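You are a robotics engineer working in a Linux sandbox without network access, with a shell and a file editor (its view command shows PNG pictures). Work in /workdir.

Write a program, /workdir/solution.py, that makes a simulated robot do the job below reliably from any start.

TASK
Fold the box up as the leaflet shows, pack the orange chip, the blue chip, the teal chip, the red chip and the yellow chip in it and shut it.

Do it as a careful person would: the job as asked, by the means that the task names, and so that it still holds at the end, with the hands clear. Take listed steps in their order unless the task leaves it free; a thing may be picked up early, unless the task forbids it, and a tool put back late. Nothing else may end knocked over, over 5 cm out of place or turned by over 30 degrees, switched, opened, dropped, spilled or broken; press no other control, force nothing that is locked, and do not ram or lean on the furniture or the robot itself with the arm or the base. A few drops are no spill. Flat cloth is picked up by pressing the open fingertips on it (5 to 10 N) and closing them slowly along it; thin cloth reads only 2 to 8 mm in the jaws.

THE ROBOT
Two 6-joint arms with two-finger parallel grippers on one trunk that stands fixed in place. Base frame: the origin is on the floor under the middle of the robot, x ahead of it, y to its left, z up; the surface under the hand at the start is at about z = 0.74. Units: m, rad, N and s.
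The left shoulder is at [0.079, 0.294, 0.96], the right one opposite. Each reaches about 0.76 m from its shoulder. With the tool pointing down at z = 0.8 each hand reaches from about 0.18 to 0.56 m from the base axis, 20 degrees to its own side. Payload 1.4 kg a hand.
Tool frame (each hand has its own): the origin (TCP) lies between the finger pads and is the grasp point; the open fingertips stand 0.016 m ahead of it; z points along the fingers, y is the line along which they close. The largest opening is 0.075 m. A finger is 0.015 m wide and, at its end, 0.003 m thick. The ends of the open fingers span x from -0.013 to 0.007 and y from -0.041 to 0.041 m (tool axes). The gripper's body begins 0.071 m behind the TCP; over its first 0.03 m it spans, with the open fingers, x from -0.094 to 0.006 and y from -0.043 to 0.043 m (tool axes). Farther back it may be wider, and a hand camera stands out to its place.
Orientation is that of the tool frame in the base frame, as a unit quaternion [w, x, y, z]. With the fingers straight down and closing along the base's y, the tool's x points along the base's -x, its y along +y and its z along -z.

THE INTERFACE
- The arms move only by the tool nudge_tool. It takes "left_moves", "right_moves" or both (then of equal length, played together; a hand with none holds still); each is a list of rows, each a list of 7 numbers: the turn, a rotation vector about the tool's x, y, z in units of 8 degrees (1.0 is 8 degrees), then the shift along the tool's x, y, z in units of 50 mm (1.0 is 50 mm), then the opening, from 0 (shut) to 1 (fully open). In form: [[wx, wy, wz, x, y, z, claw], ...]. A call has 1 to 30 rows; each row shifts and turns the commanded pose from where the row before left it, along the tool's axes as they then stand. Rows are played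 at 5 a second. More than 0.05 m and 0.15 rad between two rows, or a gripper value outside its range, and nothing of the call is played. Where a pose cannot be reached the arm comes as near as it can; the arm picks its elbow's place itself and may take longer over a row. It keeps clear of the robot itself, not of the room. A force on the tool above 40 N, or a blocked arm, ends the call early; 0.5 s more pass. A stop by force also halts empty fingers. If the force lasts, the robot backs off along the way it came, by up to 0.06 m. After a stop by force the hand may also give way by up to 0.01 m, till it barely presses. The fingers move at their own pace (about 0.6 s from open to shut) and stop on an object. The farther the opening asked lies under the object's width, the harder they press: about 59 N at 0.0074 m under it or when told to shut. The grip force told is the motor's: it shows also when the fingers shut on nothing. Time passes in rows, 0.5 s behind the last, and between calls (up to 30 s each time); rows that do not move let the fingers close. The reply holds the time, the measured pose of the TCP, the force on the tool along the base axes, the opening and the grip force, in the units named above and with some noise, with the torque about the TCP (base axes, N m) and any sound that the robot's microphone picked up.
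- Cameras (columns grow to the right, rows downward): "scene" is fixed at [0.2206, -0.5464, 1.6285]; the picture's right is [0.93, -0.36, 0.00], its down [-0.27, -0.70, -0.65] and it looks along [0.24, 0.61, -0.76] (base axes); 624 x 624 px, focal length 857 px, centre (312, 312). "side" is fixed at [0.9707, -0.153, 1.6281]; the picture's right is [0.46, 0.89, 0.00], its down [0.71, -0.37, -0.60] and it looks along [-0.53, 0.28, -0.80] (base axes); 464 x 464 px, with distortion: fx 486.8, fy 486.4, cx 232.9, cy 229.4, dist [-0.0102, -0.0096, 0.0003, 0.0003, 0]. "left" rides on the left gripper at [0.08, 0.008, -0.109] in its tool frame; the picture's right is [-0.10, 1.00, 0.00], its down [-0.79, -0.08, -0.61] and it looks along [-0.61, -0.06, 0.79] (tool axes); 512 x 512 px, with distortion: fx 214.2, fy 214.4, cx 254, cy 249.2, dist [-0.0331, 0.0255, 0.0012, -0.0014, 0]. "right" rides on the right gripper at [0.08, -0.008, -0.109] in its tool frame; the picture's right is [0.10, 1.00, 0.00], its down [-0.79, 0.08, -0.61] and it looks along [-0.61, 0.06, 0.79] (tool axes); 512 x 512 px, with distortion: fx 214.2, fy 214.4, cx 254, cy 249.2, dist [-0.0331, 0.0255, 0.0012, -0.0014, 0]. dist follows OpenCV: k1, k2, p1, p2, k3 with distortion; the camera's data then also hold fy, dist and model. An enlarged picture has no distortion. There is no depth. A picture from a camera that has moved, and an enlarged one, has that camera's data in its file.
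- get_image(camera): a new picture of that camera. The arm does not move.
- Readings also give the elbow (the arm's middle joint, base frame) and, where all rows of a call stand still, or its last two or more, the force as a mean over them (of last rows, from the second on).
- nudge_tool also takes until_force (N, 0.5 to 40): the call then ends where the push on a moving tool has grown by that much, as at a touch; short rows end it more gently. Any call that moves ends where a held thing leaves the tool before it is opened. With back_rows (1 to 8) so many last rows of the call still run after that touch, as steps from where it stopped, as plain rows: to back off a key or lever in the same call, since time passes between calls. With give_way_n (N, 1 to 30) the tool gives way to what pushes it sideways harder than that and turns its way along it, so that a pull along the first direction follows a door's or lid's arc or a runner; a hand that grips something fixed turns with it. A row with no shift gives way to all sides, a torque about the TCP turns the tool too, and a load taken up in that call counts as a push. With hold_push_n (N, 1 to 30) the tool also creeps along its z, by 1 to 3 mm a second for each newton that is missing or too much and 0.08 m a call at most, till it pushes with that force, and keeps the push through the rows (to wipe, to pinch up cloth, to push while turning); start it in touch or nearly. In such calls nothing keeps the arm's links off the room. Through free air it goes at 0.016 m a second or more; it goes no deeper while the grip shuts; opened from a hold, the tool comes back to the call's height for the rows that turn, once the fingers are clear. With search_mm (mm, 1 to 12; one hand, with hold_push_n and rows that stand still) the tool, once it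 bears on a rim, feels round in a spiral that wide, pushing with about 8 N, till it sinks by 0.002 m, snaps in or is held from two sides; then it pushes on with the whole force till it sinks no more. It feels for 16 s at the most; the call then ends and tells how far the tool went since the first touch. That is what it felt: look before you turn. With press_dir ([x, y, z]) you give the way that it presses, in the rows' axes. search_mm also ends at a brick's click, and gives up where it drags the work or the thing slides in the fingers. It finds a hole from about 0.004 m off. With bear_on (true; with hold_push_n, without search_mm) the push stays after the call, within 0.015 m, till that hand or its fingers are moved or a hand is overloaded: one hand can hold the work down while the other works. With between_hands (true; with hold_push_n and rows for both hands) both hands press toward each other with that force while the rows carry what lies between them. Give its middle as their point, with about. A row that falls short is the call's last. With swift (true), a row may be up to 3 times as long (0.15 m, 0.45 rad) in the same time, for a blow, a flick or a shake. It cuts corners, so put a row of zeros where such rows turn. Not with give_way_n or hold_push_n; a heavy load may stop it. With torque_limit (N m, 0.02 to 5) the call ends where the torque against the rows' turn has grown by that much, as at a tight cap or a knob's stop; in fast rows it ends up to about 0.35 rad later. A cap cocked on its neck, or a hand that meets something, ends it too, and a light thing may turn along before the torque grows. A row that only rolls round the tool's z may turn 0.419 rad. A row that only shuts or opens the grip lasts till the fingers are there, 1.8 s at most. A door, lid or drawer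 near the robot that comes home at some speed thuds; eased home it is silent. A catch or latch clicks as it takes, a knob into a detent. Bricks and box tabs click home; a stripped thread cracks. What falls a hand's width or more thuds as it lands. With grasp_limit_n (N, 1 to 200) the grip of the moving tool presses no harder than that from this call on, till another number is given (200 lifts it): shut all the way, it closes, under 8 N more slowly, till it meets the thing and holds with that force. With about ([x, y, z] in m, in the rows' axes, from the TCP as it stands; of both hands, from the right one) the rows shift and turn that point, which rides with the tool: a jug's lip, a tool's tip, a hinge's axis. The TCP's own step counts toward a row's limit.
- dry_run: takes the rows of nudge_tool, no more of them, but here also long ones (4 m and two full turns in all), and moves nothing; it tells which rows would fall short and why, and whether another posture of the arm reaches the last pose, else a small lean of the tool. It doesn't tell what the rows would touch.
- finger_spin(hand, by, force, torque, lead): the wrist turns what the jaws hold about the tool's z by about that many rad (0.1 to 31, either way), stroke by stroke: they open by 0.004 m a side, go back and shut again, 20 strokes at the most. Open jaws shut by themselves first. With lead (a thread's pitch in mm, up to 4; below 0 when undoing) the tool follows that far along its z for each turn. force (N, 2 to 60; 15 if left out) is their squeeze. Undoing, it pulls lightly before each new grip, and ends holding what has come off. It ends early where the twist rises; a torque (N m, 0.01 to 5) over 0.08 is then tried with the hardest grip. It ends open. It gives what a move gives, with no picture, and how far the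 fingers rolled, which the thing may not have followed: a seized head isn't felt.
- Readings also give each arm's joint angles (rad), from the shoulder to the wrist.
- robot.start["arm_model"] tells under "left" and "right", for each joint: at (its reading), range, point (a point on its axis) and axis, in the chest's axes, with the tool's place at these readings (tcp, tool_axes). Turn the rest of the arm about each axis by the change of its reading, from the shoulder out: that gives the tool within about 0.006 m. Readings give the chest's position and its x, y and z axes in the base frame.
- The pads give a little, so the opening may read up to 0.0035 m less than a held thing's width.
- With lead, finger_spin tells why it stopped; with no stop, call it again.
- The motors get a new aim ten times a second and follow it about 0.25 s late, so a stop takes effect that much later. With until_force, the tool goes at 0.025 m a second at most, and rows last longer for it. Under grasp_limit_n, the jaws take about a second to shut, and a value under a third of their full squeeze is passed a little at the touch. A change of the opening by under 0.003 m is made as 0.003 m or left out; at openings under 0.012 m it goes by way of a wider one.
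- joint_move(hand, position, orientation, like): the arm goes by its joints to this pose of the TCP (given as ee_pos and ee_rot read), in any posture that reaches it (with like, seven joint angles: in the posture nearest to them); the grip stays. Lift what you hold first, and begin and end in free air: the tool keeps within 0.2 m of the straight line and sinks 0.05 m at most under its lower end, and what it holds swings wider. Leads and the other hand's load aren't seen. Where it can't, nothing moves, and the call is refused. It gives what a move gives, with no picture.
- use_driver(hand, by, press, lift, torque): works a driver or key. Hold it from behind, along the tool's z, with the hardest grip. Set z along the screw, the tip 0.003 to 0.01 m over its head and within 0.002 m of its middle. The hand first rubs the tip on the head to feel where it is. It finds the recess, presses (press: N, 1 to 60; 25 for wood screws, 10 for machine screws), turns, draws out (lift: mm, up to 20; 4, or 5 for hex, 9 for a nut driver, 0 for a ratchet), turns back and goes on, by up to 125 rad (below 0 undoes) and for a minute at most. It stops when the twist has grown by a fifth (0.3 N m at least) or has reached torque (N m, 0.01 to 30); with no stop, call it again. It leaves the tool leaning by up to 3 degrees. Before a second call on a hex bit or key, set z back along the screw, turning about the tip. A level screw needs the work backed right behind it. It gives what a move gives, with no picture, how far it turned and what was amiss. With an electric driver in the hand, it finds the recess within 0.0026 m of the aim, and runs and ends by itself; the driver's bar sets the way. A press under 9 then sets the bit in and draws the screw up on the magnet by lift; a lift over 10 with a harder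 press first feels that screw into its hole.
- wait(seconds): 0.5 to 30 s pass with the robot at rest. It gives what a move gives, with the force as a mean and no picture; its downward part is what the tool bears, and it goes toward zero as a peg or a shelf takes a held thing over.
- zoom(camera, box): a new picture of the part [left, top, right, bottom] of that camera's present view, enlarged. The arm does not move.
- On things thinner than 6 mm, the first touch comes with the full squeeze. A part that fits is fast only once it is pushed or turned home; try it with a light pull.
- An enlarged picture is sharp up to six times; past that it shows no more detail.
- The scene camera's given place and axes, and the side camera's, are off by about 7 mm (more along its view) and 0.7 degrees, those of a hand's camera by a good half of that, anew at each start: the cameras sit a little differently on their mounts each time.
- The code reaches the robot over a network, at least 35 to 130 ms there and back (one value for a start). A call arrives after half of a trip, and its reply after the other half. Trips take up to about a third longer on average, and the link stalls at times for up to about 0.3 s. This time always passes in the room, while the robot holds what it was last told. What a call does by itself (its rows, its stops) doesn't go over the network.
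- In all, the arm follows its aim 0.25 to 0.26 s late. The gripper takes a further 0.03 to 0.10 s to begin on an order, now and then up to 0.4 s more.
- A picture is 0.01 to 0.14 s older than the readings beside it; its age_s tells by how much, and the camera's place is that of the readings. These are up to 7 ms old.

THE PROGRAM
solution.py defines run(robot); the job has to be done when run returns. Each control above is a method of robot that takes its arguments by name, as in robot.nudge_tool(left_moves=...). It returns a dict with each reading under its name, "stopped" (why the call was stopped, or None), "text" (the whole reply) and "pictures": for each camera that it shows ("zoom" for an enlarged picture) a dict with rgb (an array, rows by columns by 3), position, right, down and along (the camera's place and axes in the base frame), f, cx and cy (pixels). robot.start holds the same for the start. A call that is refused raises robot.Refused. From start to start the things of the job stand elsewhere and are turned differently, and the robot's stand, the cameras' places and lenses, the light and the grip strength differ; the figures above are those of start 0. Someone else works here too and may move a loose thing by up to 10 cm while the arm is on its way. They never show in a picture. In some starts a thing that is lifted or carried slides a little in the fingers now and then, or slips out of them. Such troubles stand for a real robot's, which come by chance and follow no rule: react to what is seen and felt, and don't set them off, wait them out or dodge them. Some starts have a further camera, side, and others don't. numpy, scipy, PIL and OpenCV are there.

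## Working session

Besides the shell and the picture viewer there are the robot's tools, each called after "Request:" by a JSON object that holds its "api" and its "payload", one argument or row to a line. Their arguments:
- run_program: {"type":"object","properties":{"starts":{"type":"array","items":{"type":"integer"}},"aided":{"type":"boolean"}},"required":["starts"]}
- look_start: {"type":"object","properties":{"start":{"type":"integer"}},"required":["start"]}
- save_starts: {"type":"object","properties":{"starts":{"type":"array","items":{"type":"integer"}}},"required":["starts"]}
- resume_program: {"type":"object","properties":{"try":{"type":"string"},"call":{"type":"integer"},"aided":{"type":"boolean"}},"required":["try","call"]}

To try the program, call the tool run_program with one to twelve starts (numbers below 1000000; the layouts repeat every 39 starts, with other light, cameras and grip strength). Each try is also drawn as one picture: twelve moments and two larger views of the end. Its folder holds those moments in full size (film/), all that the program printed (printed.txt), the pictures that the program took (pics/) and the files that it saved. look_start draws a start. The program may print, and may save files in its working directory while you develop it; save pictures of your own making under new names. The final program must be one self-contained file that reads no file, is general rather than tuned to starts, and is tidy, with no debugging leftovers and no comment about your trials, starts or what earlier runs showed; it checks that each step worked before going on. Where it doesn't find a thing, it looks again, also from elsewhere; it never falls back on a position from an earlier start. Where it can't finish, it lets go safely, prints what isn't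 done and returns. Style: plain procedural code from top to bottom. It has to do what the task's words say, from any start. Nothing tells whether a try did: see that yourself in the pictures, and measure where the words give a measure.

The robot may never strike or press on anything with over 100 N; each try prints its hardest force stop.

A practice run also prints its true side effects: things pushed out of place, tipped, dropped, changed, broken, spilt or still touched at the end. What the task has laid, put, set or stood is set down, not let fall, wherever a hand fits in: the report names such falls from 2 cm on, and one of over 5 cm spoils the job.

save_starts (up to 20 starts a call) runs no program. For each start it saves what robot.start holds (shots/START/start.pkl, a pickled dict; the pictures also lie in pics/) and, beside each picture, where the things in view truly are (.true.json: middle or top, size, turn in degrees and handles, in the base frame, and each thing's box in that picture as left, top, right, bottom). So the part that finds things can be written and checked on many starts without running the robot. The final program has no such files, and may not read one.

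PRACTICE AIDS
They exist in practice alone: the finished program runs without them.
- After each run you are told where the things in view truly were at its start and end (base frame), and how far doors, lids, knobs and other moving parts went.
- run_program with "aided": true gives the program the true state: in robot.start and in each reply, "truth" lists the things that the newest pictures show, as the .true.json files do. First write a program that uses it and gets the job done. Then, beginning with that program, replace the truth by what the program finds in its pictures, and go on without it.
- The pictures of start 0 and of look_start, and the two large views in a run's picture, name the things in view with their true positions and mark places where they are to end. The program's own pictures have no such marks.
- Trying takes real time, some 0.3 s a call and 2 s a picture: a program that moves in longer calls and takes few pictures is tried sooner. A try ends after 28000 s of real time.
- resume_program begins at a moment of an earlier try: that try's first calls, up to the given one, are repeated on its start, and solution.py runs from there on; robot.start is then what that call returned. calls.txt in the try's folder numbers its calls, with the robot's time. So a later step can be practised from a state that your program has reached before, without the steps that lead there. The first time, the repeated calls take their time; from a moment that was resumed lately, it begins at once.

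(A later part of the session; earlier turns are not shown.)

```bash
cd /workdir/src; cat a_geom.py b_arm.py
```

```text
"""Fold a roll-end mailer from its flat blank, pack five chips in it and shut it.

Poses are 4x4 matrices in the base frame; lengths are in m and angles in rad unless they pass through D().
The box's own frame has x to its right, y toward the lid and its origin in the middle of its floor.
"""
import math
import re

import cv2
import numpy as np
from scipy.ndimage import maximum_filter
from scipy.optimize import least_squares
from scipy.spatial.transform import Rotation

D = math.radians
UP = np.array([0.0, 0.0, 1.0])
TABLE = 0.74
CARD = 0.003
TIP = 0.016
OPEN = 0.075


class Blocked(Exception):
    """A move was out of reach or ended early."""


class Stuck(Exception):
    """A step did not work, also when it was tried again."""


# ---------------------------------------------------------------- geometry

def unit(v):
    v = np.asarray(v, float)
    return v / np.linalg.norm(v)


def wrap(angle):
    return (angle + math.pi) % (2 * math.pi) - math.pi


def turn(vec):
    return cv2.Rodrigues(np.asarray(vec, float))[0]


def turn_of(R):
    return Rotation.from_matrix(R).as_rotvec()


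def frame(R=np.eye(3), p=(0, 0, 0)):
    T = np.eye(4)
    T[:3, :3], T[:3, 3] = R, p
    return T


def inverse(T):
    return frame(T[:3, :3].T, -T[:3, :3].T @ T[:3, 3])


def apply(T, points):
    return np.asarray(points, float) @ T[:3, :3].T + T[:3, 3]


def twist(x):
    return frame(turn(x[:3]), x[3:6])


def twist_of(T):
    return np.r_[turn_of(T[:3, :3]), T[:3, 3]]


def shifted(T, v):
    return frame(T[:3, :3], T[:3, 3] + v)


def lifted(T, dz):
    return shifted(T, dz * UP)


def hinge(point, axis, angle):
    R = turn(np.asarray(axis, float) * angle)
    return frame(R, point - R @ point)


def flat_pose(x, y, yaw, z=TABLE + CARD / 2):
    return frame(turn(UP * yaw), (x, y, z))


def yaw_of(T):
    return math.atan2(T[1, 0], T[0, 0])


def tool_axes(heading, pitch=0.0, lean=0.0):
    """Fingers down with the camera looking toward heading; pitch swings the tips that way, lean to its left."""
    return turn(UP * heading) @ turn([lean, 0, 0]) @ turn([0, -pitch, 0]) @ np.diag([-1.0, 1, -1])


def tip_at(point, R, tip=(0.004, 0, TIP)):
    """The tool pose with axes R that has the given point of the tool at point."""
    return frame(R, point - R @ tip)


# ---------------------------------------------------------------- the blank

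def make_panels():
    """name: (parent, point on the crease, crease axis, outline), for the flat blank."""
    def whole(half):
        return half + [(-x, y) for x, y in half[::-1]]

    def own(s, points):
        return [(s * x, y) for x, y in points][::s]

    panels = {
        "floor": (None, (0, 0), (1, 0), whole([(96.5, -69), (96.5, 69)])),
        "front wall": ("floor", (0, -69), (-1, 0), whole([(97.9, -114.2), (97.9, -76), (96.5, -69)])),
        "wall top": ("front wall", (0, -114.2), (-1, 0), whole([(93.3, -120.9), (93.6, -114.2)])),
        "inner wall": ("wall top", (0, -120.9), (-1, 0),
                       whole([(35.2, -162.5), (37, -165.5), (68.8, -165.5), (70.6, -162.5), (90.9, -162.5), (93.3, -120.9)])),
        "back wall": ("floor", (0, 69), (1, 0), whole([(96.5, 69), (96.5, 114)])),
        "lid": ("back wall", (0, 114), (1, 0), whole([(92.5, 114), (92.5, 242.2)])),
        "flap": ("lid", (0, 242.2), (1, 0), whole([(87.3, 242.2), (75.8, 278.8)])),
    }
    for tag, s in (("right", 1), ("left", -1)):
        panels[tag + " side"] = ("floor", (s * 96.5, 0), (0, -s),
                                 own(s, [(96.5, -65.8), (141.5, -65.8), (141.5, 65.8), (96.5, 65.8)]))
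        panels[tag + " front ear"] = (tag + " side", (s * 119.6, -65.6), (-1, 0),
                                      own(s, [(99.8, -123.4), (129.4, -123.4), (139.4, -103.8), (139.4, -65.6), (99.8, -65.6)]))
        panels[tag + " back ear"] = (tag + " side", (s * 119.6, 65.6), (1, 0),
                                     own(s, [(99.8, 65.6), (139.6, 65.6), (139.6, 98.1), (129.6, 117.9), (99.8, 117.9)]))
        panels[tag + " wing"] = ("lid", (s * 92.3, 190), (0, -s),
                                 own(s, [(92.3, 120.2), (99, 121.7), (106.5, 127), (114.1, 135), (129.3, 162.1), (129.3, 221.1), (92.3, 235.5)]))
    return {name: (parent, np.r_[point, 0] / 1000, np.r_[axis, 0.0], np.array(outline) / 1000)
            for name, (parent, point, axis, outline) in panels.items()}


PANELS = make_panels()
NAMES = list(PANELS)
OUTLINE = np.array([(x, y, 0) for panel in PANELS.values() for x, y in panel[3]])
MIDDLE = np.array([0, 0.057, 0])
BOX = {"pose": None, "angles": dict.fromkeys(NAMES[1:], 0.0), "wrapped": False}


def panel_frames(pose, angles):
    """For each panel, the map from flat-blank coordinates to the frame that pose is given in; angles in degrees."""
    frames = {}
    for name, (parent, point, axis, _) in PANELS.items():
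        frames[name] = pose if parent is None else frames[parent] @ hinge(point, axis, D(angles.get(name, 0)))
    return frames


def crease_frame(name, pose):
    """A frame on the table at this panel's crease, with x pointing out over the panel."""
    _, point, axis, _ = PANELS[name]
    return pose @ frame(turn(UP * math.atan2(axis[0], -axis[1])), point)
# ---------------------------------------------------------------- the arms

SHOULDER = {"left": np.array([0.06, 0.3, 0.96]), "right": np.array([0.06, -0.3, 0.96])}
LOW = np.array([-2.55, -1.5, 0.12, -1.52, 0.06, -2.04])
HIGH = np.array([2.55, 2.03, 3.03, 1.52, 3.08, 2.04])
# An arm at the joint angles HOME, from its shoulder: a point on each axis with that axis, and the tool.
HOME = np.array([0, 0, 1, 1, 1, 0]) * math.pi / 2
JOINTS = np.array([[[0, 0, 0], [0, 0, -1]], [[0.02, 0, 0], [0, 1, 0]], [[0.02, 0, 0.264], [0, 1, 0]],
                   [[0.265, 0, 0.324], [0, 1, 0]], [[0.265, 0, 0.25], [1, 0, 0]], [[0.265, 0, 0.25], [0, 0, 1]]])
TOOL = frame(np.diag([-1.0, 1, -1]), (0.221, 0, 0.0837))
# Give per N m of each joint: of its motor, which the readings show, and of its gear, which they do not.
SOFT = np.array([0.0038, 0.0035, 0.005, 0.06, 0.057, 0.1])
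SAG = np.radians([0, 0.04, 0.1, 0.6, 0.4, 0])
PARK = {"left": frame(tool_axes(0.6, 0.4), (0.33, 0.52, 0.95)), "right": frame(tool_axes(0, 0.4), (0.36, -0.3, 0.95))}
NOW = {}
ARMS = {}


def fk(hand, q):
    """The tool pose for six joint angles, and each joint's point and axis."""
    T, joints = frame(p=SHOULDER[hand]), []
    for (point, axis), angle in zip(JOINTS, q - HOME):
        joints.append((apply(T, point), T[:3, :3] @ axis))
        T = T @ hinge(point, axis, angle)
    return T @ TOOL, joints


def ik(hand, T):
    """Joint angles for a tool pose, elbow up; None where it is too far."""
    w = apply(T, (-0.044, 0, -0.1663)) - SHOULDER[hand]
    azimuth = math.atan2(w[1], w[0])
    R = turn(UP * -azimuth) @ T[:3, :3]
    pitch, lean = math.atan2(R[0, 2], -R[2, 2]), math.asin(np.clip(R[1, 2], -1, 1))
    x, z = math.hypot(w[0], w[1]) - 0.02 - 0.074 * math.sin(pitch), w[2] + 0.074 * math.cos(pitch)
    upper, fore, kink = 0.264, math.hypot(0.245, 0.06), math.atan2(0.06, 0.245)
    c = (x * x + z * z - upper ** 2 - fore ** 2) / (2 * upper * fore)
    if abs(c) >= 1:
        return None
    bend = math.acos(c)
    shoulder = math.atan2(x, z) - math.atan2(fore * math.sin(bend), upper + fore * math.cos(bend))
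    rest = turn([-lean, 0, 0]) @ turn([0, pitch, 0]) @ R
    return np.array([-azimuth, shoulder, bend + kink, math.pi - pitch - shoulder - bend - kink, math.pi / 2 + lean,
                     math.atan2(-rest[0, 1], rest[1, 1])])


def sag(T, joints):
    """How far the arm's own weight bends its gears."""
    points, axes = np.array(joints).transpose(1, 0, 2)
    masses = [(1.47, (points[1] + points[2]) / 2, 2), (0.98, (points[2] + points[3]) / 2, 3), (0.87, points[4], 4),
              (0.7, apply(T, (-0.04, 0, -0.1)), 6)]
    levers = np.array([sum(kg * (p - points[j]) for kg, p, borne_by in masses if j < borne_by) for j in range(6)])
    return -9.81 * SAG * (axes[:, 0] * levers[:, 1] - axes[:, 1] * levers[:, 0])


def margin(hand, T):
    """How far, in rad, the pose lies inside the joints' ranges."""
    q = ik(hand, T)
    return -9 if q is None else min((q - LOW).min(), (HIGH - q).min())


def radial(hand, point):
    return math.atan2(*(point - SHOULDER[hand])[1::-1])


def radius(hand, point):
    return np.linalg.norm((point - SHOULDER[hand])[:2])


def far_pitch(point, least):
    """How many degrees the right hand has to be tipped out to reach a point near the table."""
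    return max(least, 31 + (radius("right", point) - 0.6) * 230)


def read_pose(hand):
    w, x, y, z = NOW["reply"][hand + "_ee_rot"]
    return frame(Rotation.from_quat([x, y, z, w]).as_matrix(), NOW["reply"][hand + "_ee_pos"])


def read_gap(hand):
    return NOW["reply"][hand + "_finger_gap"]


def read_grip(hand):
    return NOW["reply"][hand + "_grip_force"]


def true_pose(hand):
    """Where the tool really is, by its readings, the calibration and the load that the motors show."""
    arm = ARMS[hand]
    q = ik(hand, read_pose(hand))
    bent = SAG / SOFT * (q - ik(hand, arm["aim"]) + arm["bias"])
    return lifted(arm["shift"] @ fk(hand, q + arm["offsets"] + sag(*fk(hand, q)) + bent)[0], arm["level"])


def aim_for(hand, T, load=None):
    """The command that puts the real tool at T while it bears load: (force on the tool, its point in the tool)."""
    arm = ARMS[hand]
    q = ik(hand, inverse(arm["shift"]) @ lifted(T, -arm["level"]))
    if q is not None:
        pose, joints = fk(hand, q)
        q = q - arm["offsets"] - sag(pose, joints) + arm["trim"]
        if load is not None:
            q -= (SOFT + SAG) * [np.cross(apply(pose, load[1]) - point, load[0]) @ axis for point, axis in joints]
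    if q is None or (q < LOW).any() or (q > HIGH).any() or ik(hand, fk(hand, q)[0]) is None:
        raise Blocked(f"the {hand} hand cannot reach {T[:3, 3].round(2)}")
    return fk(hand, q)[0]


def between(hand, a, b, step, swing):
    """Poses from a to b on a straight line, turning the way the joints would."""
    qa, qb = ik(hand, a), ik(hand, b)
    n = max(1, math.ceil(np.linalg.norm(b[:3, 3] - a[:3, 3]) / step), math.ceil(np.linalg.norm(turn_of(a[:3, :3].T @ b[:3, :3])) / swing))
    if n > 3:
        n = max(n, math.ceil(abs(qb - qa).max() / swing))
    while True:
        poses = [frame(fk(hand, qa + (qb - qa) * t)[0][:3, :3], a[:3, 3] + (b[:3, 3] - a[:3, 3]) * t) for t in np.arange(1, n + 1) / n]
        if all(np.linalg.norm(turn_of(p[:3, :3].T @ q[:3, :3])) < 0.148 for p, q in zip([a] + poses, poses)):
            return poses
        n += 1


def rows_for(start, path):
    rows = []
    for pose, gap in path:
        d = twist_of(inverse(start) @ pose)
        rows.append([*map(float, d[:3] / D(8)), *map(float, d[3:] / 0.05), float(np.clip(gap / OPEN, 0, 1))])
        start = pose
    return rows


def move(hand, poses, gap=None, load=None, step=0.03, swing=0.12, holding=False, **options):
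    """Take the real tool through poses; gap and load hold for all of them or are given for each."""
    arm = ARMS[hand]
    poses = [poses] if isinstance(poses, np.ndarray) else poses
    gaps = np.broadcast_to(arm["gap"] if gap is None else gap, len(poses))
    loads = load if isinstance(load, list) else [load] * len(poses)
    path, last, last_gap = [], arm["aim"], gaps[0]
    for pose, gap, load in zip(poses, gaps, loads):
        part = between(hand, last, aim_for(hand, pose, load), step, swing)
        path += zip(part, np.linspace(last_gap, gap, len(part) + 1)[1:])
        last, last_gap = part[-1], gap
    slips = 0
    while path:
        reply = NOW["reply"] = NOW["robot"].nudge_tool(**{hand + "_moves": rows_for(arm["aim"], path[:30])}, **options)
        NOW["clicks"] += reply["text"].count("click")
        arm["aim"], arm["gap"] = path[:30][-1]
        stopped = reply["stopped"] or ("out of reach" if "out of reach" in reply["text"] else "")
        if not stopped:
            path = path[30:]
            continue
        # A stop sets the commands of both hands back to where the hands stand.
        other = "left" if hand == "right" else "right"
        pressing = ARMS[other]["aim"]
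        for reset in (hand, other) if reply["stopped"] else (hand,):
            ARMS[reset].update(aim=read_pose(reset), unsure=True)
        slips += 1
        # Card that slides between the fingers ends a call too, which matters only when something is carried.
        if holding or slips > 8 or "held thing" not in stopped:
            arm["gap"] = min(read_gap(hand), OPEN) if read_grip(hand) < 15 else 0
            raise Blocked(stopped)
        if np.linalg.norm((pressing - ARMS[other]["aim"])[:3, 3]) > 0.005:
            back = [(pose, ARMS[other]["gap"]) for pose in between(other, ARMS[other]["aim"], pressing, step, swing)]
            NOW["robot"].nudge_tool(**{other + "_moves": rows_for(ARMS[other]["aim"], back)})
            ARMS[other]["aim"] = pressing
        row = re.search(r"row (\d+)", stopped)
        path = path[min(int(row[1]) if row else 30, len(path)) - 1:]
        path = [(pose, path[0][1]) for pose in between(hand, arm["aim"], path[0][0], step, swing)] + path[1:]


def can_go(hand, poses):
    """Whether the hand gets through these poses within its reach and clear of the robot."""
    try:
        aims = [ARMS[hand]["aim"]] + [aim_for(hand, T) for T in poses]
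    except Blocked:
        return False
    path = [(pose, OPEN) for a, b in zip(aims, aims[1:]) for pose in between(hand, a, b, 0.05, 0.14)[::-3][::-1]]
    try:
        return "short" not in NOW["robot"].dry_run(**{hand + "_moves": rows_for(aims[0], path)})["text"]
    except NOW["robot"].Refused:
        return False


def settle(hand, T, gap=None, **options):
    """Go to T in free air and trim away the error that the joints' friction leaves."""
    arm = ARMS[hand]
    arm["trim"] = arm["bias"]
    move(hand, [T] * 2, gap, **options)
    arm["trim"] = np.clip(ik(hand, arm["aim"]) - ik(hand, read_pose(hand)), -0.03, 0.03)
    arm["bias"] = 0.7 * arm["bias"] + 0.3 * arm["trim"]


def correct(hand, T, gain):
    """Trim the next commands by a share of the way that is still missing to T."""
    arm = ARMS[hand]
    error = ik(hand, inverse(arm["shift"]) @ T) - ik(hand, inverse(arm["shift"]) @ true_pose(hand))
    most = np.array([0.02, 0.02, 0.025, 0.12, 0.12, 0.05])
    arm["trim"] = np.clip(arm["trim"] + gain * error, -most, most)


def restate(hand):
    """Rows are relative, and a stop leaves their origin unsure; a joint move in free air fixes it again."""
    T = read_pose(hand)
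    x, y, z, w = map(float, Rotation.from_matrix(T[:3, :3]).as_quat())
    NOW["reply"] = NOW["robot"].joint_move(hand=hand, position=T[:3, 3].tolist(), orientation=[w, x, y, z],
                                           like=NOW["reply"][hand + "_joint angles"])
    ARMS[hand].update(aim=T, unsure=False)


def rise(hand, height=0.085):
    """Go straight up until the fingertips are this high above the table, tipping the hand out where reach asks for it."""
    T = true_pose(hand)
    dz = TABLE + TIP + height - T[2, 3]
    if dz > 0.003:
        axis = np.cross(T[:3, 3] - SHOULDER[hand], UP)
        tipped = [lifted(frame(turn(unit(axis) * a) @ T[:3, :3], T[:3, 3]), dz) for a in (0, 0.15, 0.3, 0.45)]
        move(hand, max(tipped, key=lambda U: min(margin(hand, U), 0.12, margin(hand, T))))
    if ARMS[hand]["unsure"]:
        restate(hand)


def hover(hand, T, gap=None, height=0.085):
    """Rise to the travelling height and go over T."""
    rise(hand, height)
    move(hand, lifted(T, max(0, TABLE + TIP + height - T[2, 3])), gap)


def park(hand, height=0.12):
    rise(hand, height)
    move(hand, PARK[hand])


def let_go(hand):
    """Open the fingers, take the load off the hand and lift it."""
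    ARMS[hand]["trim"] = ARMS[hand]["bias"]
    for _ in range(3):
        try:
            move(hand, [lifted(true_pose(hand), 0.003)] * 2, min(read_gap(hand) + 0.014, OPEN), grasp_limit_n=200)
            return rise(hand)
        except Blocked:
            continue


def wait(seconds):
    NOW["reply"] = NOW["robot"].wait(seconds=seconds)
```

```bash
cd /workdir/src; cat d_fold.py
```

```text
# ---------------------------------------------------------------- moving the box

def land(hand, T, gap, load, wide=np.zeros(3)):
    """Come down on T, from the side by wide, and build up the load; the touch tells how far off the hand's height was."""
    hover(hand, shifted(T, wide), gap)
    if wide.any():
        move(hand, lifted(shifted(T, wide), 0.012), step=0.02)
    settle(hand, lifted(T, 0.007))
    move(hand, [lifted(T, -0.001)] * 2 + [T] * 3, load=[None] * 2 + [(load[0] * k, load[1]) for k in (0.5, 1, 1)])
    for _ in range(2):
        error = (apply(T, load[1]) - apply(true_pose(hand), load[1]))[2] - 0.0008
        if abs(error) > 0.0005:
            ARMS[hand]["level"] = np.clip(ARMS[hand]["level"] + error, -0.007, 0.007)
            move(hand, [T] * 2, load=load)


def slide(goal):
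    """Drag the flat blank to goal under two fingertips."""
    way = (goal[:3, 3] - BOX["pose"][:3, 3]) * 1.1
    spots = apply(BOX["pose"], [(x, y, CARD / 2) for x in (-0.04, 0, 0.04) for y in (-0.02, 0.02, 0.17)])
    start = min(spots, key=lambda p: max(abs(radius("left", p + k * way) - 0.38) + 3 * max(0, 0.33 - (p + k * way)[0]) for k in (0, 1)))
    far = max(radius("left", start), radius("left", start + way))
    R = tool_axes(radial("left", start + way / 2), max(0, far - 0.41) * 4)
    path = [tip_at(start + t * way, R) for t in np.linspace(0, 1, 6)]
    press, drag = (12 * UP, (0.004, 0, TIP)), (12 * UP - 4.8 * unit(way), (0.004, 0, TIP))
    land("left", path[0], 0.06, press)
    move("left", path + path[-1:], load=drag, step=0.012, swing=0.06)
    BOX["pose"] = shifted(BOX["pose"], way / 1.1)
    move("left", [path[-1], lifted(path[-1], 0.05)])


def carry(goal):
    """Take the box by a raised side as far toward goal as one grip allows."""
    start = BOX["pose"]
    a, b, swing = apply(start, MIDDLE), apply(goal, MIDDLE), wrap(yaw_of(goal) - yaw_of(start))
    grips = [frame(turn([0, s * D(90 - BOX["angles"][side]), 0]), (s * 0.0965, 0, 0)) @ frame(tool_axes(heading), (0, 0, 0.034))
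             for s, side in ((1, "right side"), (-1, "left side")) if BOX["angles"][side] > 55 for heading in (D(90), D(-90))]
    if not grips:
        raise Stuck("no side stands up to carry the box by")
    for share in (1, 0.7, 0.5, 0.3):
        end = b if share == 1 else np.array([0.41, 0.35, b[2]])
        stops = [frame(turn(UP * (yaw_of(start) + swing * share * t)), a + (end - a) * t) @ frame(p=-MIDDLE)
                 for t in np.linspace(0, 1, max(3, int(abs(swing * share) / 0.2) + 1))]
        for pitch in (0, 15, -15, 30, -30):
            tilted = [grip @ frame(turn([0, D(pitch), 0])) for grip in grips]
            fit = [min(min(margin("left", lifted(stop @ grip, 0.05)), 0.4) - 0.08
                       - 3 * max(0, 0.25 - radius("left", (stop @ grip)[:3, 3])) for stop in stops) for grip in tilted]
            if max(fit) > 0:
                break
        if max(fit) > 0:
            break
    grip = tilted[int(np.argmax(fit))]
    hover("left", start @ grip, 0.04)
    settle("left", lifted(start @ grip, 0.04))
    move("left", start @ grip)
    move("left", [start @ grip] * 3, 0, grasp_limit_n=20)
    if read_gap("left") > 0.0007:
        move("left", [lifted(stop @ grip, 0.004) for stop in stops] + [stops[-1] @ grip] * 2, step=0.015, swing=0.08)
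        BOX["pose"] = stops[-1]
    move("left", [BOX["pose"] @ grip] * 2, 0.04, grasp_limit_n=200)


def bring(goal, near=0.015, square=7, how=carry):
    """Put the box at goal, unless it is near enough to it."""
    for _ in range(7):
        error = inverse(goal) @ BOX["pose"]
        if np.linalg.norm(error[:3, 3]) < near and (how is slide or abs(yaw_of(error)) < D(square)):
            return
        attempt(how, goal)
        look()
    raise Stuck("the box could not be moved into reach")


def attempt(step, *args, **options):
    """Run a step; if a move in it is stopped, free the hands so that the caller can look and try again."""
    try:
        return step(*args, **options)
    except Blocked:
        for hand in ("right", "left"):
            if true_pose(hand)[2, 3] < TABLE + 0.13:
                let_go(hand)
        return None


# ---------------------------------------------------------------- folding one crease with one hand

def facing(hand, crease):
    """+1 or -1: the way along the crease in which the hand's camera looks away from the shoulder."""
    return 1 if math.sin(radial(hand, crease[:3, 3]) - yaw_of(crease)) > 0 else -1


def astride(crease, side, inset, roll, gap, dz=0.0):
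    """Jaws across the crease: one fingertip on the card, inset inside it, and the hand rolled inward about that tip."""
    R = turn([0, -roll, 0]) @ tool_axes(side * math.pi / 2)
    middle = np.array([gap / 2 * math.cos(roll) - inset, 0, CARD / 2 + dz + gap / 2 * math.sin(roll)])
    return crease @ frame(R, middle - R[:, 2] * TIP)


def inner_load(side, gap, force, share=1.0):
    return force * UP, (0.004, side * gap * (share - 0.5), TIP)


def unhand(crease, side, inset, roll, force):
    """Open the jaws about the inner fingertip, so that the panel springs back slowly, and lift the hand."""
    gaps = np.linspace(read_gap("left"), OPEN, 5)[1:]
    move("left", [astride(crease, side, inset, roll, gap) for gap in gaps]
         + [astride(crease, side, inset, roll * k, OPEN, dz) for k, dz in ((0.5, 0.008), (0, 0.03), (0, 0.085))],
         [*gaps, OPEN, OPEN, OPEN],
         [inner_load(side, gap, force * k) for gap, k in zip(gaps, (0.8, 0.6, 0.4, 0.2))] + [None] * 3, grasp_limit_n=200)


def roll_up(name, length, goal, hold):
    """One pass at a crease: one fingertip holds the card down while the other lifts the panel's edge by a roll of the hand.

    Once the panel stands clear of the finger, the jaws shut and bend it to goal degrees. Tells whether they did.
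    """
    crease, angle = crease_frame(name, BOX["pose"]), D(max(BOX["angles"][name], 0))
    side, steep = facing("left", crease), angle > D(55)
    force = 14 if steep or angle > D(28) else np.interp(radius("left", crease[:3, 3]), (0.32, 0.39), (15, 21))
    span, height = max(length * math.cos(angle), 0) + CARD / 2 * math.sin(angle), length * math.sin(angle)
    flat, low = height < 0.002, height < 0.008
    inset = min(0.067 - span, 0.02 if flat else length + 0.006 if steep else 0.03)
    gap = min(inset + span + (0.007 if low else 0.014), OPEN)
    level = -CARD / gap
    both = inner_load(side, gap, force, 0.75 if low else 0.85)
    land("left", astride(crease, side, inset, level, gap), gap, both, crease[:3, 0] * (0 if flat else 0.01))
    # Near the shoulder the joints' friction swells the force reading, which leaves less room under its limit.
    force = max(force - max(np.linalg.norm(NOW["reply"]["left_contact_force"]) - 27, 0), 12)
    squeeze, both = force / 2 if height < 0.015 else 6, (force * UP, both[1])
    gaps = np.linspace(gap, inset + span - 0.004, 4)[[1, 2, 3, 3, 3]]
    move("left", [astride(crease, side, inset, level, max(g, inset + span)) for g in gaps], gaps, both, grasp_limit_n=min(squeeze, 7.9))
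    inset = np.clip(read_gap("left") - span, inset - 0.006, inset)
    depth = height - (span + inset) * math.sin(level)

    def width(roll):
        return inset * math.cos(roll) + math.sqrt(max(length ** 2 - (depth + inset * math.sin(roll)) ** 2, (0.6 * length) ** 2))

    def firm(roll):
        return force + 5 * math.sin(roll)

    top = D(28 if flat else 22 if steep else 35 if height < 0.018 else 40)
    if low and read_grip("left") < 4:
        move("left", [astride(crease, side, inset, level, width(level))] * 3, width(level) - 0.006, both)
        inset = read_gap("left") - span
    rolls = np.r_[level, np.linspace(level + D(2), top, int((top - level) / (0.06 if low else 0.1)) + 1)]
    move("left", [astride(crease, side, inset, r, width(r)) for r in rolls], [width(r) - 0.006 for r in rolls],
         [both] + [inner_load(side, width(r), firm(r)) for r in rolls[1:]], swing=0.145, grasp_limit_n=squeeze)
    gap = read_gap("left")
    free = depth + inset * math.sin(top) > 0.7 * length and read_grip("left") < 3.5 and gap > width(top) - 0.01
    if free:
        # Past upright the hand rolls on, so that the outer fingertip keeps a long lever on the panel.
        angles = np.radians(np.linspace(50, goal, 40))
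        rolls = np.maximum(top, np.interp(angles, (D(90), D(130)), (0, D(38))))
        widths = np.where(angles - rolls > math.pi / 2, (inset * np.sin(angles) + 0.0025) / np.sin(angles - rolls),
                          inset * np.cos(rolls) + length * np.cos(angles - rolls) + 0.0025)
        end = min(gap, widths[-1])
        gaps = np.r_[np.linspace(gap, end, max(int((gap - end) / 0.0032), 1) + 1)[1:], end]
        rolls = np.interp(gaps, widths[::-1], rolls[::-1])
        move("left", [astride(crease, side, inset, r, g) for r, g in zip(rolls, gaps)], gaps,
             [inner_load(side, g, firm(r)) for r, g in zip(rolls, gaps)], grasp_limit_n=12)
        top = rolls[-1]
        wait(hold)
    unhand(crease, side, inset, top, firm(top))
    return free


def curl(name, length, want, goal, station):
    """Bend a panel past its place, pass by pass, until it springs back to no less than want degrees."""
    for _ in range(20):
        if BOX["angles"][name] >= want:
            return
        bring(station, 0.03, 14, carry if max(BOX["angles"]["left side"], BOX["angles"]["right side"]) > 55 else slide)
        if BOX["angles"][name] < 55:
            attempt(roll_up, name, length, min(goal, 135), 3 if want > 80 else 15)
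        elif attempt(roll_up, name, length, goal, 15):
            goal = min(goal + 6, 160)
        look(name)
    if BOX["angles"][name] < want - 3:
        raise Stuck(f"the {name} does not stay folded")


def first_side():
    """The side that is easiest to fold with the blank turned as it lies, and where to drag the blank for it."""
    yaw, choices = yaw_of(BOX["pose"]), []
    for x in np.arange(0.33, 0.52, 0.015):
        for y in np.arange(0.2, 0.5, 0.02):
            pose = flat_pose(x, y, yaw)
            low, high = apply(pose, OUTLINE).min(0), apply(pose, OUTLINE).max(0)
            crowded = max(0, 0.17 - low[0]) + max(0, high[0] - 0.64) + 0.1 * (on_board(apply(pose, OUTLINE * 1.1)) > 0)
            for name in ("right side", "left side"):
                crease = crease_frame(name, pose)
                side = facing("left", crease)
                room = min(margin("left", astride(crease, side, 0.025, roll, OPEN, dz)) for roll, dz in ((0, 0.085), (D(50), 0)))
                choices.append((min(room, 0.35) - 10 * crowded - 10 * max(0, 0.34 - crease[0, 3])
                                - 3 * abs(radius("left", crease[:3, 3]) - 0.37) - 0.5 * np.linalg.norm((pose - BOX["pose"])[:3, 3]),
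                                name, pose))
    return max(choices, key=lambda choice: choice[0])[1:]


def sweep_ear(name, anchor, path, hold):
    """One fingertip holds the floor down while the other swings the ear in along path: (degrees, m from its crease)."""
    sx, sy = (int(k) for k in np.sign(PANELS[name][1][:2]))

    def spot(degrees, r):
        return apply(BOX["pose"], (sx * (0.0965 - r * math.sin(D(degrees))), sy * (0.0656 + r * math.cos(D(degrees))), 0))

    held = spot(anchor, 0.066 if sy < 0 else 0.06)

    def pose(degrees, r, roll=D(5)):
        v = spot(degrees, r) - held
        gap = np.linalg.norm(v) / math.cos(roll)
        return astride(frame(turn(UP * math.atan2(v[1], v[0])), held), sx * sy, 0, roll, gap) @ frame(p=(-0.007, 0, 0)), gap

    T, gap = pose(*path[0], D(1.5))
    wide = min(0.009 + 0.04 * math.cos(D(BOX["angles"][PANELS[name][0]])), 0.019)
    land("left", T, gap, inner_load(sx * sy, gap, 11), T[:3, 1] * np.sign(T[:3, 1] @ (T[:3, 3] - held)) * wide)
    points = [(1 - t) * np.array(a) + t * np.array(b) for a, b in zip(path, path[1:]) for t in np.arange(0, 1, 0.2)] + [path[-1]] * 2
    poses, gaps = zip(*[pose(*point) for point in points])
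    move("left", poses, gaps, [inner_load(sx * sy, gap, 11) for gap in gaps])
    wait(hold)
    move("left", poses[-2::-2], gaps[-2::-2], [inner_load(sx * sy, gap, 8) for gap in gaps[-2::-2]])
    hover("left", poses[-2::-2][-1])


def fold_ear(name, station):
    for _ in range(8):
        angle = BOX["angles"][name]
        if angle > 72:
            return
        bring(station, 0.03, 14)
        if angle < 25:
            attempt(sweep_ear, name, 56, [(-33, 0.032), (15, 0.025), (80, 0.022)], 2)
        else:
            attempt(sweep_ear, name, 98, [(min(angle - 35, 20), 0.03), (90, 0.024), (140, 0.03)], 12)
        look(name)
    if BOX["angles"][name] < 65:
        raise Stuck(f"the {name} does not stay folded")


def square_up(name):
    """Push a side that leans out back upright."""
    crease = crease_frame(name, BOX["pose"])
    side, inset, roll = facing("left", crease), 0.035, D(4)
    land("left", astride(crease, side, inset, roll, 0.07), 0.07, inner_load(side, 0.07, 12))
    gaps = np.r_[np.linspace(0.07, inset, 8)[1:], inset, inset]
    move("left", [astride(crease, side, inset, roll, gap) for gap in gaps], gaps, [inner_load(side, gap, 12) for gap in gaps], grasp_limit_n=6)
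    unhand(crease, side, inset, roll, 12)


# ---------------------------------------------------------------- the front wall

def wall_grip(hand, pitch, x, z, roll, gap):
    """Jaws across the front wall with the outer fingertip x outside its crease and z above it; roll in degrees."""
    crease = crease_frame("front wall", BOX["pose"])
    R = turn([0, -D(roll), 0]) @ tool_axes(facing(hand, crease) * math.pi / 2, D(pitch))
    return crease @ tip_at(np.array([x - gap / 2 * math.cos(D(roll)), 0, z - gap / 2 * math.sin(D(roll))]), R, (0.005, 0, TIP))


def wrap_wall():
    """The left hand holds the floor down; the right raises the front wall and wraps the inner wall over the ears."""
    crease = crease_frame("front wall", BOX["pose"])
    side, pitch = facing("right", crease), far_pitch(apply(crease, (-0.03, 0, 0)), 30)

    def way(degrees):
        return np.array([math.cos(D(degrees)), math.sin(D(degrees))])

    def tips(outer, inner):
        v = np.subtract(outer, inner)
        return (*outer, math.degrees(math.atan2(v[1], v[0])), np.linalg.norm(v))

    # Each key is x, z, roll and gap as in wall_grip and the force on the outer tip; then its rows and its corrected parts.
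    lift = [((0.058, 0.0025, -25, OPEN, 0, 0), 2, 0), ((0.0465, 0.002, -25, OPEN, 7, 0), 4, 0)]
    lift += [((*(0.0465 * way(a + 3)), -25, OPEN, *(7 * way(a) - 4 * way(a + 90))), 4, 0) for a in (25, 50)]
    over = [((0.06, 0.012, -25, OPEN, 0, 0), 4, 0), ((0.054, 0.005, -35, 0.066, 0, 0), 4, 0), ((0.038, 0.005, -38, 0.066, 0, 0), 4, 0)]
    over += [((*(0.029 * way(a - 3)), roll, 0.066, *(-5 * way(a + 90))), 2, 2) for a, roll in ((30, -48), (60, -54))]
    over += [((0.007, 0.029, -57, 0.066, 4, -1), 2, 2), ((0.007, 0.029, -57, 0.048, 3, -1), 2, 3),
             ((*tips((0.008, 0.029), (-0.026, 0.046)), 1, 5), 2, 4), ((*tips((0.006, 0.023), (-0.024, 0.031)), 1, 4), 2, 3),
             ((*tips((0.004, 0.016), (-0.018, 0.018)), 0, 2), 2, 3)]
    land("left", tip_at(apply(BOX["pose"], (-0.01, 0.025, CARD / 2)), tool_axes(yaw_of(BOX["pose"]), D(10), D(-33)), (0.005, 0, TIP)),
         0, (15 * UP, (0.005, 0, TIP)))
    last = np.array([0.062, -CARD / 2, -25, OPEN, 0, 8])
    start, wide = wall_grip("right", pitch, *last[:4]), 0.018 * crease[:3, 0]
    hover("right", shifted(start, wide), OPEN, 0.12)
    land("right", start, OPEN, (8 * UP, (0.005, -side * OPEN / 2, TIP)), wide)
    for k, (key, rows, corrected) in enumerate(lift + over):
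        if k == len(lift):
            wait(3)
        for part in np.split(np.linspace(last, key, rows * max(corrected, 1) + 1)[1:], max(corrected, 1)):
            keys = [*part, part[-1]]
            move("right", [wall_grip("right", pitch, *p[:4]) for p in keys], [p[3] for p in [last, *part]],
                 [(crease[:3, :3] @ (p[4], 0, p[5]), (0.005, -side * p[3] / 2, TIP)) for p in keys])
            last = part[-1]
            if corrected:
                correct("right", wall_grip("right", pitch, *last[:4]), 0.6)
    # The tabs drag on the floor; rocking the shutting jaws walks them up to their slots.
    move("right", [wall_grip("right", pitch, 0.004, 0.009, 3, 0.022)] * 3, 0.022)
    for k, roll in enumerate((3, -2, -7, -12, 2, -4, -10) * 2):
        if k > 3 and read_gap("right") < 0.0105:
            break
        move("right", [wall_grip("right", pitch, 0.003, 0.009, roll, read_gap("right"))] * 3, 0, grasp_limit_n=40)
    move("right", [wall_grip("right", pitch, 0.003, 0.009, 0, 0.012)] * 3, 0.03, grasp_limit_n=200)
    ARMS["right"]["trim"] = ARMS["right"]["bias"]
    rise("right", 0.1)
    park("right")
    move("left", true_pose("left"))


def seat_tabs(squeeze, push):
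    """Pinch the double wall and push it down until both tabs click into their slots."""
    def grip(z):
        return wall_grip("left", 0, -0.003, z, 0, 0)

    hover("left", grip(0.025), 0.03)
    settle("left", grip(0.06))
    move("left", [grip(0.025)] * 2)
    move("left", [grip(0.025)] * 4, 0, grasp_limit_n=squeeze)
    for force in np.linspace(push - 18, push, 4):
        if NOW["clicks"] < 2:
            move("left", [grip(0.022)] * 3, 0, (force * UP, (0.005, 0, TIP)))
    move("left", [grip(0.022)] * 4, 0.02, grasp_limit_n=200)


def tip_back():
    """Rock the box back over its rear crease, so that the back wall and the lid stand off the table afterwards."""
    def rocked(degrees):
        return BOX["pose"] @ hinge(PANELS["back wall"][1], (-1, 0, 0), D(degrees))

    grip = max((frame(tool_axes(0, D(pitch)), (0, -0.066, 0.028)) for pitch in range(0, 45, 5)),
               key=lambda grip: min(margin("left", rocked(a) @ grip) for a in (0, 40, 80)))
    hover("left", rocked(0) @ grip, 0.035, 0.09)
    settle("left", lifted(rocked(0) @ grip, 0.04))
    move("left", rocked(0) @ grip)
    move("left", [rocked(0) @ grip] * 3, 0, grasp_limit_n=200)
    move("left", [rocked(a) @ grip for a in np.linspace(0, 80, 15)])
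    wait(15)
    move("left", [rocked(a) @ grip for a in np.linspace(80, 0, 14)] + [rocked(0) @ grip])
    move("left", [rocked(0) @ grip] * 2, 0.035)


def raise_back(station):
    for _ in range(3):
        bring(station)
        attempt(tip_back)
        look("back wall")
        if BOX["angles"]["back wall"] > 22:
            return
    raise Stuck("the back wall does not stay up")
```

```bash
cd /workdir/src; cat e_pack.py
```

```text
# ---------------------------------------------------------------- packing

# Where the chips go on the box's floor, in their order: the back row first, then the front row.
SPOTS = {"orange": (-0.044, 0.034), "blue": (0.044, 0.034), "teal": (0, 0.034), "red": (-0.033, -0.022), "yellow": (0.033, -0.022)}


def chip_grip(point, heading, dz=0.0):
    """The right hand's pose for a chip whose underside has its middle at point."""
    return tip_at(point + (0.006 + dz) * UP, tool_axes(heading, D(far_pitch(point, 36))), (0.003, 0, TIP))


def make_room():
    """Push the first two chips apart by opening the jaws between them."""
    T = chip_grip(apply(BOX["pose"], (*SPOTS["teal"], CARD / 2)), yaw_of(BOX["pose"]) + math.pi / 2)
    hover("right", T, 0.02, 0.062)
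    settle("right", lifted(T, 0.025))
    move("right", [T] * 2)
    move("right", [T] * 6, np.linspace(0.02, 0.057, 6))
    hover("right", T, 0.05, 0.062)


def put_chip(colour, chip):
    point = chip[:3, 3]
    headings = sorted((yaw_of(chip) + k * math.pi / 2 for k in range(4)), key=lambda a: -math.cos(a - radial("right", point) - 0.2))
    rise("right", 0.062)
    heading = next((a for a in headings[:3] if can_go("right", [chip_grip(point, a, 0.06), chip_grip(point, a, -0.003)])), None)
    if heading is None:
        raise Stuck(f"the {colour} chip is out of reach")
    T = chip_grip(point, heading)
    hover("right", T, 0.07, 0.062)
    settle("right", lifted(T, 0.025))
    move("right", [T] * 2)
    move("right", [T] * 4, 0, grasp_limit_n=200)
    if abs(read_gap("right") - CHIP_WIDTH) > 0.005:
        raise Blocked("the fingers missed the chip")
    inside = in_box(point)
    move("right", lifted(T, TABLE + (0.054 if inside else 0.036) - point[2]), step=0.008, holding=True)
    # The chip travels low, and rises only to cross the front wall.
    T = chip_grip(apply(BOX["pose"], (*SPOTS[colour], CARD / 2)), yaw_of(BOX["pose"]) + math.pi / 2, 0.0005)
    if not inside:
        ahead = shifted(T, BOX["pose"][:3, 1] * (-0.125 - SPOTS[colour][1]))
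        move("right", lifted(ahead, 0.033), holding=True)
        settle("right", lifted(ahead, 0.051), holding=True)
    settle("right", lifted(T, 0.05), holding=True)
    settle("right", lifted(T, 0.02), holding=True)
    move("right", [T] * 3, holding=True)
    move("right", [T] * 3, 0.055)
    hover("right", T, None, 0.062)


def pack(colour):
    for _ in range(4):
        if colour == "teal":
            attempt(make_room)
        attempt(put_chip, colour, find_chip(colour))
        chip = sight_chip(look(hand="right"), colour, BOX["pose"][:3, 3], 0.06)
        if chip is not None and in_box(chip[:3, 3], 0.015):
            return
    raise Stuck(f"the {colour} chip is not in the box")


# ---------------------------------------------------------------- shutting

PRESSER, BRACE, PUSHER = (0.006, -0.035, TIP), (0.006, 0.035, TIP), (-0.003, 0, TIP)


def on_lid(back, lid, along=0.066, lean=None):
    """The left hand with one fingertip on the lid, along from its crease; on a low lid the other one braces the back wall."""
    face = panel_frames(BOX["pose"], {"back wall": back, "lid": lid})["lid"]
    point = (apply(face, (0, 0.114 + along, -CARD / 2)) if back + lid >= 90
             else apply(face, (0, 0.2422, -CARD / 2)) - (0.128 - along) * UP)
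    lean = lean or np.interp(lid, (50, 64, 78, 90), (32, 35, 26, 22))
    return tip_at(point, tool_axes(yaw_of(BOX["pose"]), D(28), -D(lean)), PRESSER)


def in_front(y, z):
    """The right hand as a flat pusher, with the edge of its shut fingers along the front wall."""
    return BOX["pose"] @ tip_at(np.array([0, y, z]), tool_axes(math.pi / 2, D(52)) @ turn(UP * math.pi / 2), PUSHER)


def in_box_frame(hand, point):
    return apply(inverse(BOX["pose"]) @ true_pose(hand), point)


def lower_lid():
    """The right hand keeps the box from sliding while the left raises the back wall and brings the lid most of the way down."""
    hover("right", in_front(-0.095, 0.022), 0, 0.062)
    settle("right", in_front(-0.085, 0.022))
    move("right", in_front(-0.072, 0.022))
    # A lid that is bent already is pushed next to its crease, or its wings would come down on the ears.
    back, lid = BOX["angles"]["back wall"], BOX["angles"]["lid"]
    back, lid, along, lean = (back + lid, 0, 0.1, 32) if lid < 15 else (back, min(lid, 56), 0.006, 12)
    behind = shifted(on_lid(back, lid, along, lean), BOX["pose"][:3, 1] * 0.018)
    move("left", lifted(behind, 0.04), 0.07)
    settle("left", behind)
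    move("left", [on_lid(a, lid, along, lean) for a in np.linspace(back, 90, 8)])
    move("left", [on_lid(90, lid + 4 * t, along + (0.066 - along) * t, lean + (32 - lean) * t) for t in (0.3, 0.6, 1, 1)])
    move("left", [on_lid(90, a) for a in (10, 18, 26, 34, 42, 50, 56, 61, 64) if a > lid + 4])


def tuck_flap(deeper):
    """The right hand bends the flap in while the lid is still high, then both hands go down. Tells whether the flap is inside."""
    def held():
        """How far the box has given way, and the lid's angle, by where the left hand's fingertips are."""
        slack, (_, y, z) = in_box_frame("left", BRACE)[1] - 0.0705, in_box_frame("left", PRESSER)
        return slack, math.degrees(math.atan2(0.069 + slack - y, z - 0.0465))

    def push(flap):
        slack, lid = held()
        _, y, z = apply(panel_frames(np.eye(4), {"back wall": 90, "lid": lid, "flap": flap})["flap"], (0, 0.2652, -CARD / 2))
        T = in_front(y + slack - 0.001 + deeper * (flap > 90), max(z - 0.002, 0.054))
        move("right", [T] * 2, step=0.008)
        correct("right", T, 0.7)

    move("left", [on_lid(90, 64)] * 2)
    move("right", in_front(-0.105, in_box_frame("right", PUSHER)[2] + 0.005))
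    for _ in range(2):
        correct("left", on_lid(90, 64), 0.7)
        move("left", [on_lid(90, 64)] * 2)
    move("right", in_front(-0.105, 0.1))
    for flap in (30, 45, 60, 75, 90, 102, 112, 118):
        push(flap)
    for lid in np.arange(66, 84, 2.5):
        if held()[1] < 75:
            move("left", [on_lid(90, lid)] * 2, load=(2 * UP, PRESSER))
            push(118)
    move("left", [on_lid(90, 82)] * 3, load=(6 * UP, PRESSER))
    ARMS["left"]["trim"], ARMS["right"]["trim"] = ARMS["left"]["bias"], ARMS["right"]["bias"]
    return held()[1] > 78


def close_lid():
    try:
        lower_lid()
        if not any(tuck_flap(deeper) for deeper in (0, 0.003, 0.005)):
            raise Blocked("the flap does not go in")
    finally:
        # The right hand may stand under the flap, so it backs out before it rises.
        move("right", in_front(-0.115, in_box_frame("right", PUSHER)[2] + 0.015))
    move("left", [on_lid(90, lid) for lid in (85, 88, 90, 90)], load=(10 * UP, PRESSER))
    wait(20)
    move("left", [shifted(on_lid(90, 90), z * (UP + BOX["pose"][:3, 1] / 2)) for z in (0, 0.005, 0.01, 0.02, 0.03, 0.05, 0.08)])


def shut():
    for _ in range(3):
        attempt(close_lid)
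        park("left")
        BOX["angles"].update(GUESSES[-1])
        look("back wall", "lid", "flap", hand="right")
        if BOX["angles"]["back wall"] > 80 and BOX["angles"]["lid"] > 84:
            return
    raise Stuck("the lid does not stay shut")


# ---------------------------------------------------------------- the job

# Where the box is put for each step, so that the hands reach it: x, y, its turn in degrees, and the room it needs in front.
FOR_SIDES = (0.375, 0.4, -45, 0.17)
FOR_FRONT_EARS = (0.4, 0.28, 22, 0.19)
FOR_FRONT_WALL = (0.345, 0.235, 22, 0.135)
FOR_RIGHT_WING = (0.35, 0.228, 18, 0.075)
FOR_LEFT_WING = (0.35, 0.245, -28, 0.075)
FOR_BACK_WALL = (0.39, 0.25, 0, 0.075)
FOR_PACKING = (0.365, 0.19, -27, 0.072)


def clear_of_board(station):
    """The station's pose, swung about the left shoulder as far as it takes to keep off the chips' board."""
    x, y, degrees, room = station
    front = [(across, -ahead, 0) for across in np.linspace(-0.1, 0.1, 11) for ahead in (room, room - 0.03)]
    poses = [hinge(SHOULDER["left"], UP, D(swing)) @ flat_pose(x, y, D(degrees)) for swing in range(25)]
    return next((pose for pose in poses if not on_board(apply(pose, front))), poses[-1])


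def fold_sides():
    if max(BOX["angles"]["left side"], BOX["angles"]["right side"]) < 76:
        name, station = first_side()
        bring(station, 0.025, how=slide)
        curl(name, 0.045, 79, 150, station)
    station = clear_of_board(FOR_SIDES)
    bring(station)
    curl(min(("left side", "right side"), key=BOX["angles"].get), 0.045, 79, 150, station)


def fold_ears():
    for end, station in (("back", FOR_SIDES), ("front", FOR_FRONT_EARS)):
        station = clear_of_board(station)
        bring(station)
        fold_ear(f"right {end} ear", station)
        fold_ear(f"left {end} ear", station)
    for name in ("right side", "left side"):
        attempt(square_up, name)
        look(name)


def fold_front_wall():
    def wrapped():
        return BOX["angles"]["front wall"] > 78 and BOX["angles"]["wall top"] + BOX["angles"]["inner wall"] > 150

    pushes = [(25, 28), (40, 32), (14, 32), (200, 34)]
    for _ in range(7):
        if not wrapped():
            if BOX["angles"]["front wall"] < 12:
                BOX["angles"].update({"wall top": BOX["angles"]["wall top"] + BOX["angles"]["inner wall"], "inner wall": 0})
                curl("wall top", 0.0483, 64, 135, clear_of_board(FOR_FRONT_EARS))
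            bring(clear_of_board(FOR_FRONT_WALL))
            park("left")
            look("front wall", hand="right")
            NOW["clicks"] = 0
            attempt(wrap_wall)
            park("right")
        elif pushes:
            attempt(seat_tabs, *pushes.pop(0))
        look("front wall", "wall top", "inner wall")
        if wrapped() and NOW["clicks"] >= 2:
            BOX.update(wrapped=True, angles={**BOX["angles"], **WRAPPED})
            return
    raise Stuck("the tabs did not click into their slots" if wrapped() else "the front wall does not stay wrapped")


def crease_lid():
    curl("right wing", 0.037, 85, 146, clear_of_board(FOR_RIGHT_WING))
    curl("left wing", 0.037, 85, 146, clear_of_board(FOR_LEFT_WING))
    # The flap is left short of square: its spring against the inner wall is what holds the lid shut.
    curl("flap", 0.0366, 55, 112, clear_of_board(FOR_BACK_WALL))


def fold_back_wall():
    raise_back(clear_of_board(FOR_BACK_WALL))


def ready_to_pack():
    bring(clear_of_board(FOR_PACKING))
    park("left", 0.16)
    look(hand="right")


def persist(step, *args):
    """Run a step; where a move between its checked parts is stopped, clear the hands and take the step up again."""
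    for _ in range(3):
        try:
            return step(*args)
        except Blocked:
            clear_hands()
    return step(*args)


def clear_hands():
    for hand in ("right", "left"):
        attempt(let_go, hand)
        attempt(park, hand, 0.16)


def run(robot):
    wake(robot)
    steps = [("find the blank", calibrate), ("find the chips", find_board), ("fold the sides", fold_sides), ("fold the ears", fold_ears),
             ("fold the front wall", fold_front_wall),
             ("crease the wings and the flap", crease_lid), ("raise the back wall", fold_back_wall),
             ("put the box ready", ready_to_pack), *[(f"pack the {colour} chip", pack, colour) for colour in SPOTS], ("shut the lid", shut)]
    for done, (_, step, *args) in enumerate(steps):
        try:
            persist(step, *args)
        except (Stuck, Blocked, robot.Refused) as trouble:
            print(f"Stopped: {trouble}. Not done: {', '.join(name for name, *_ in steps[done:])}.")
            break
    else:
        print("The box is folded, packed and shut.")
    clear_hands()
```

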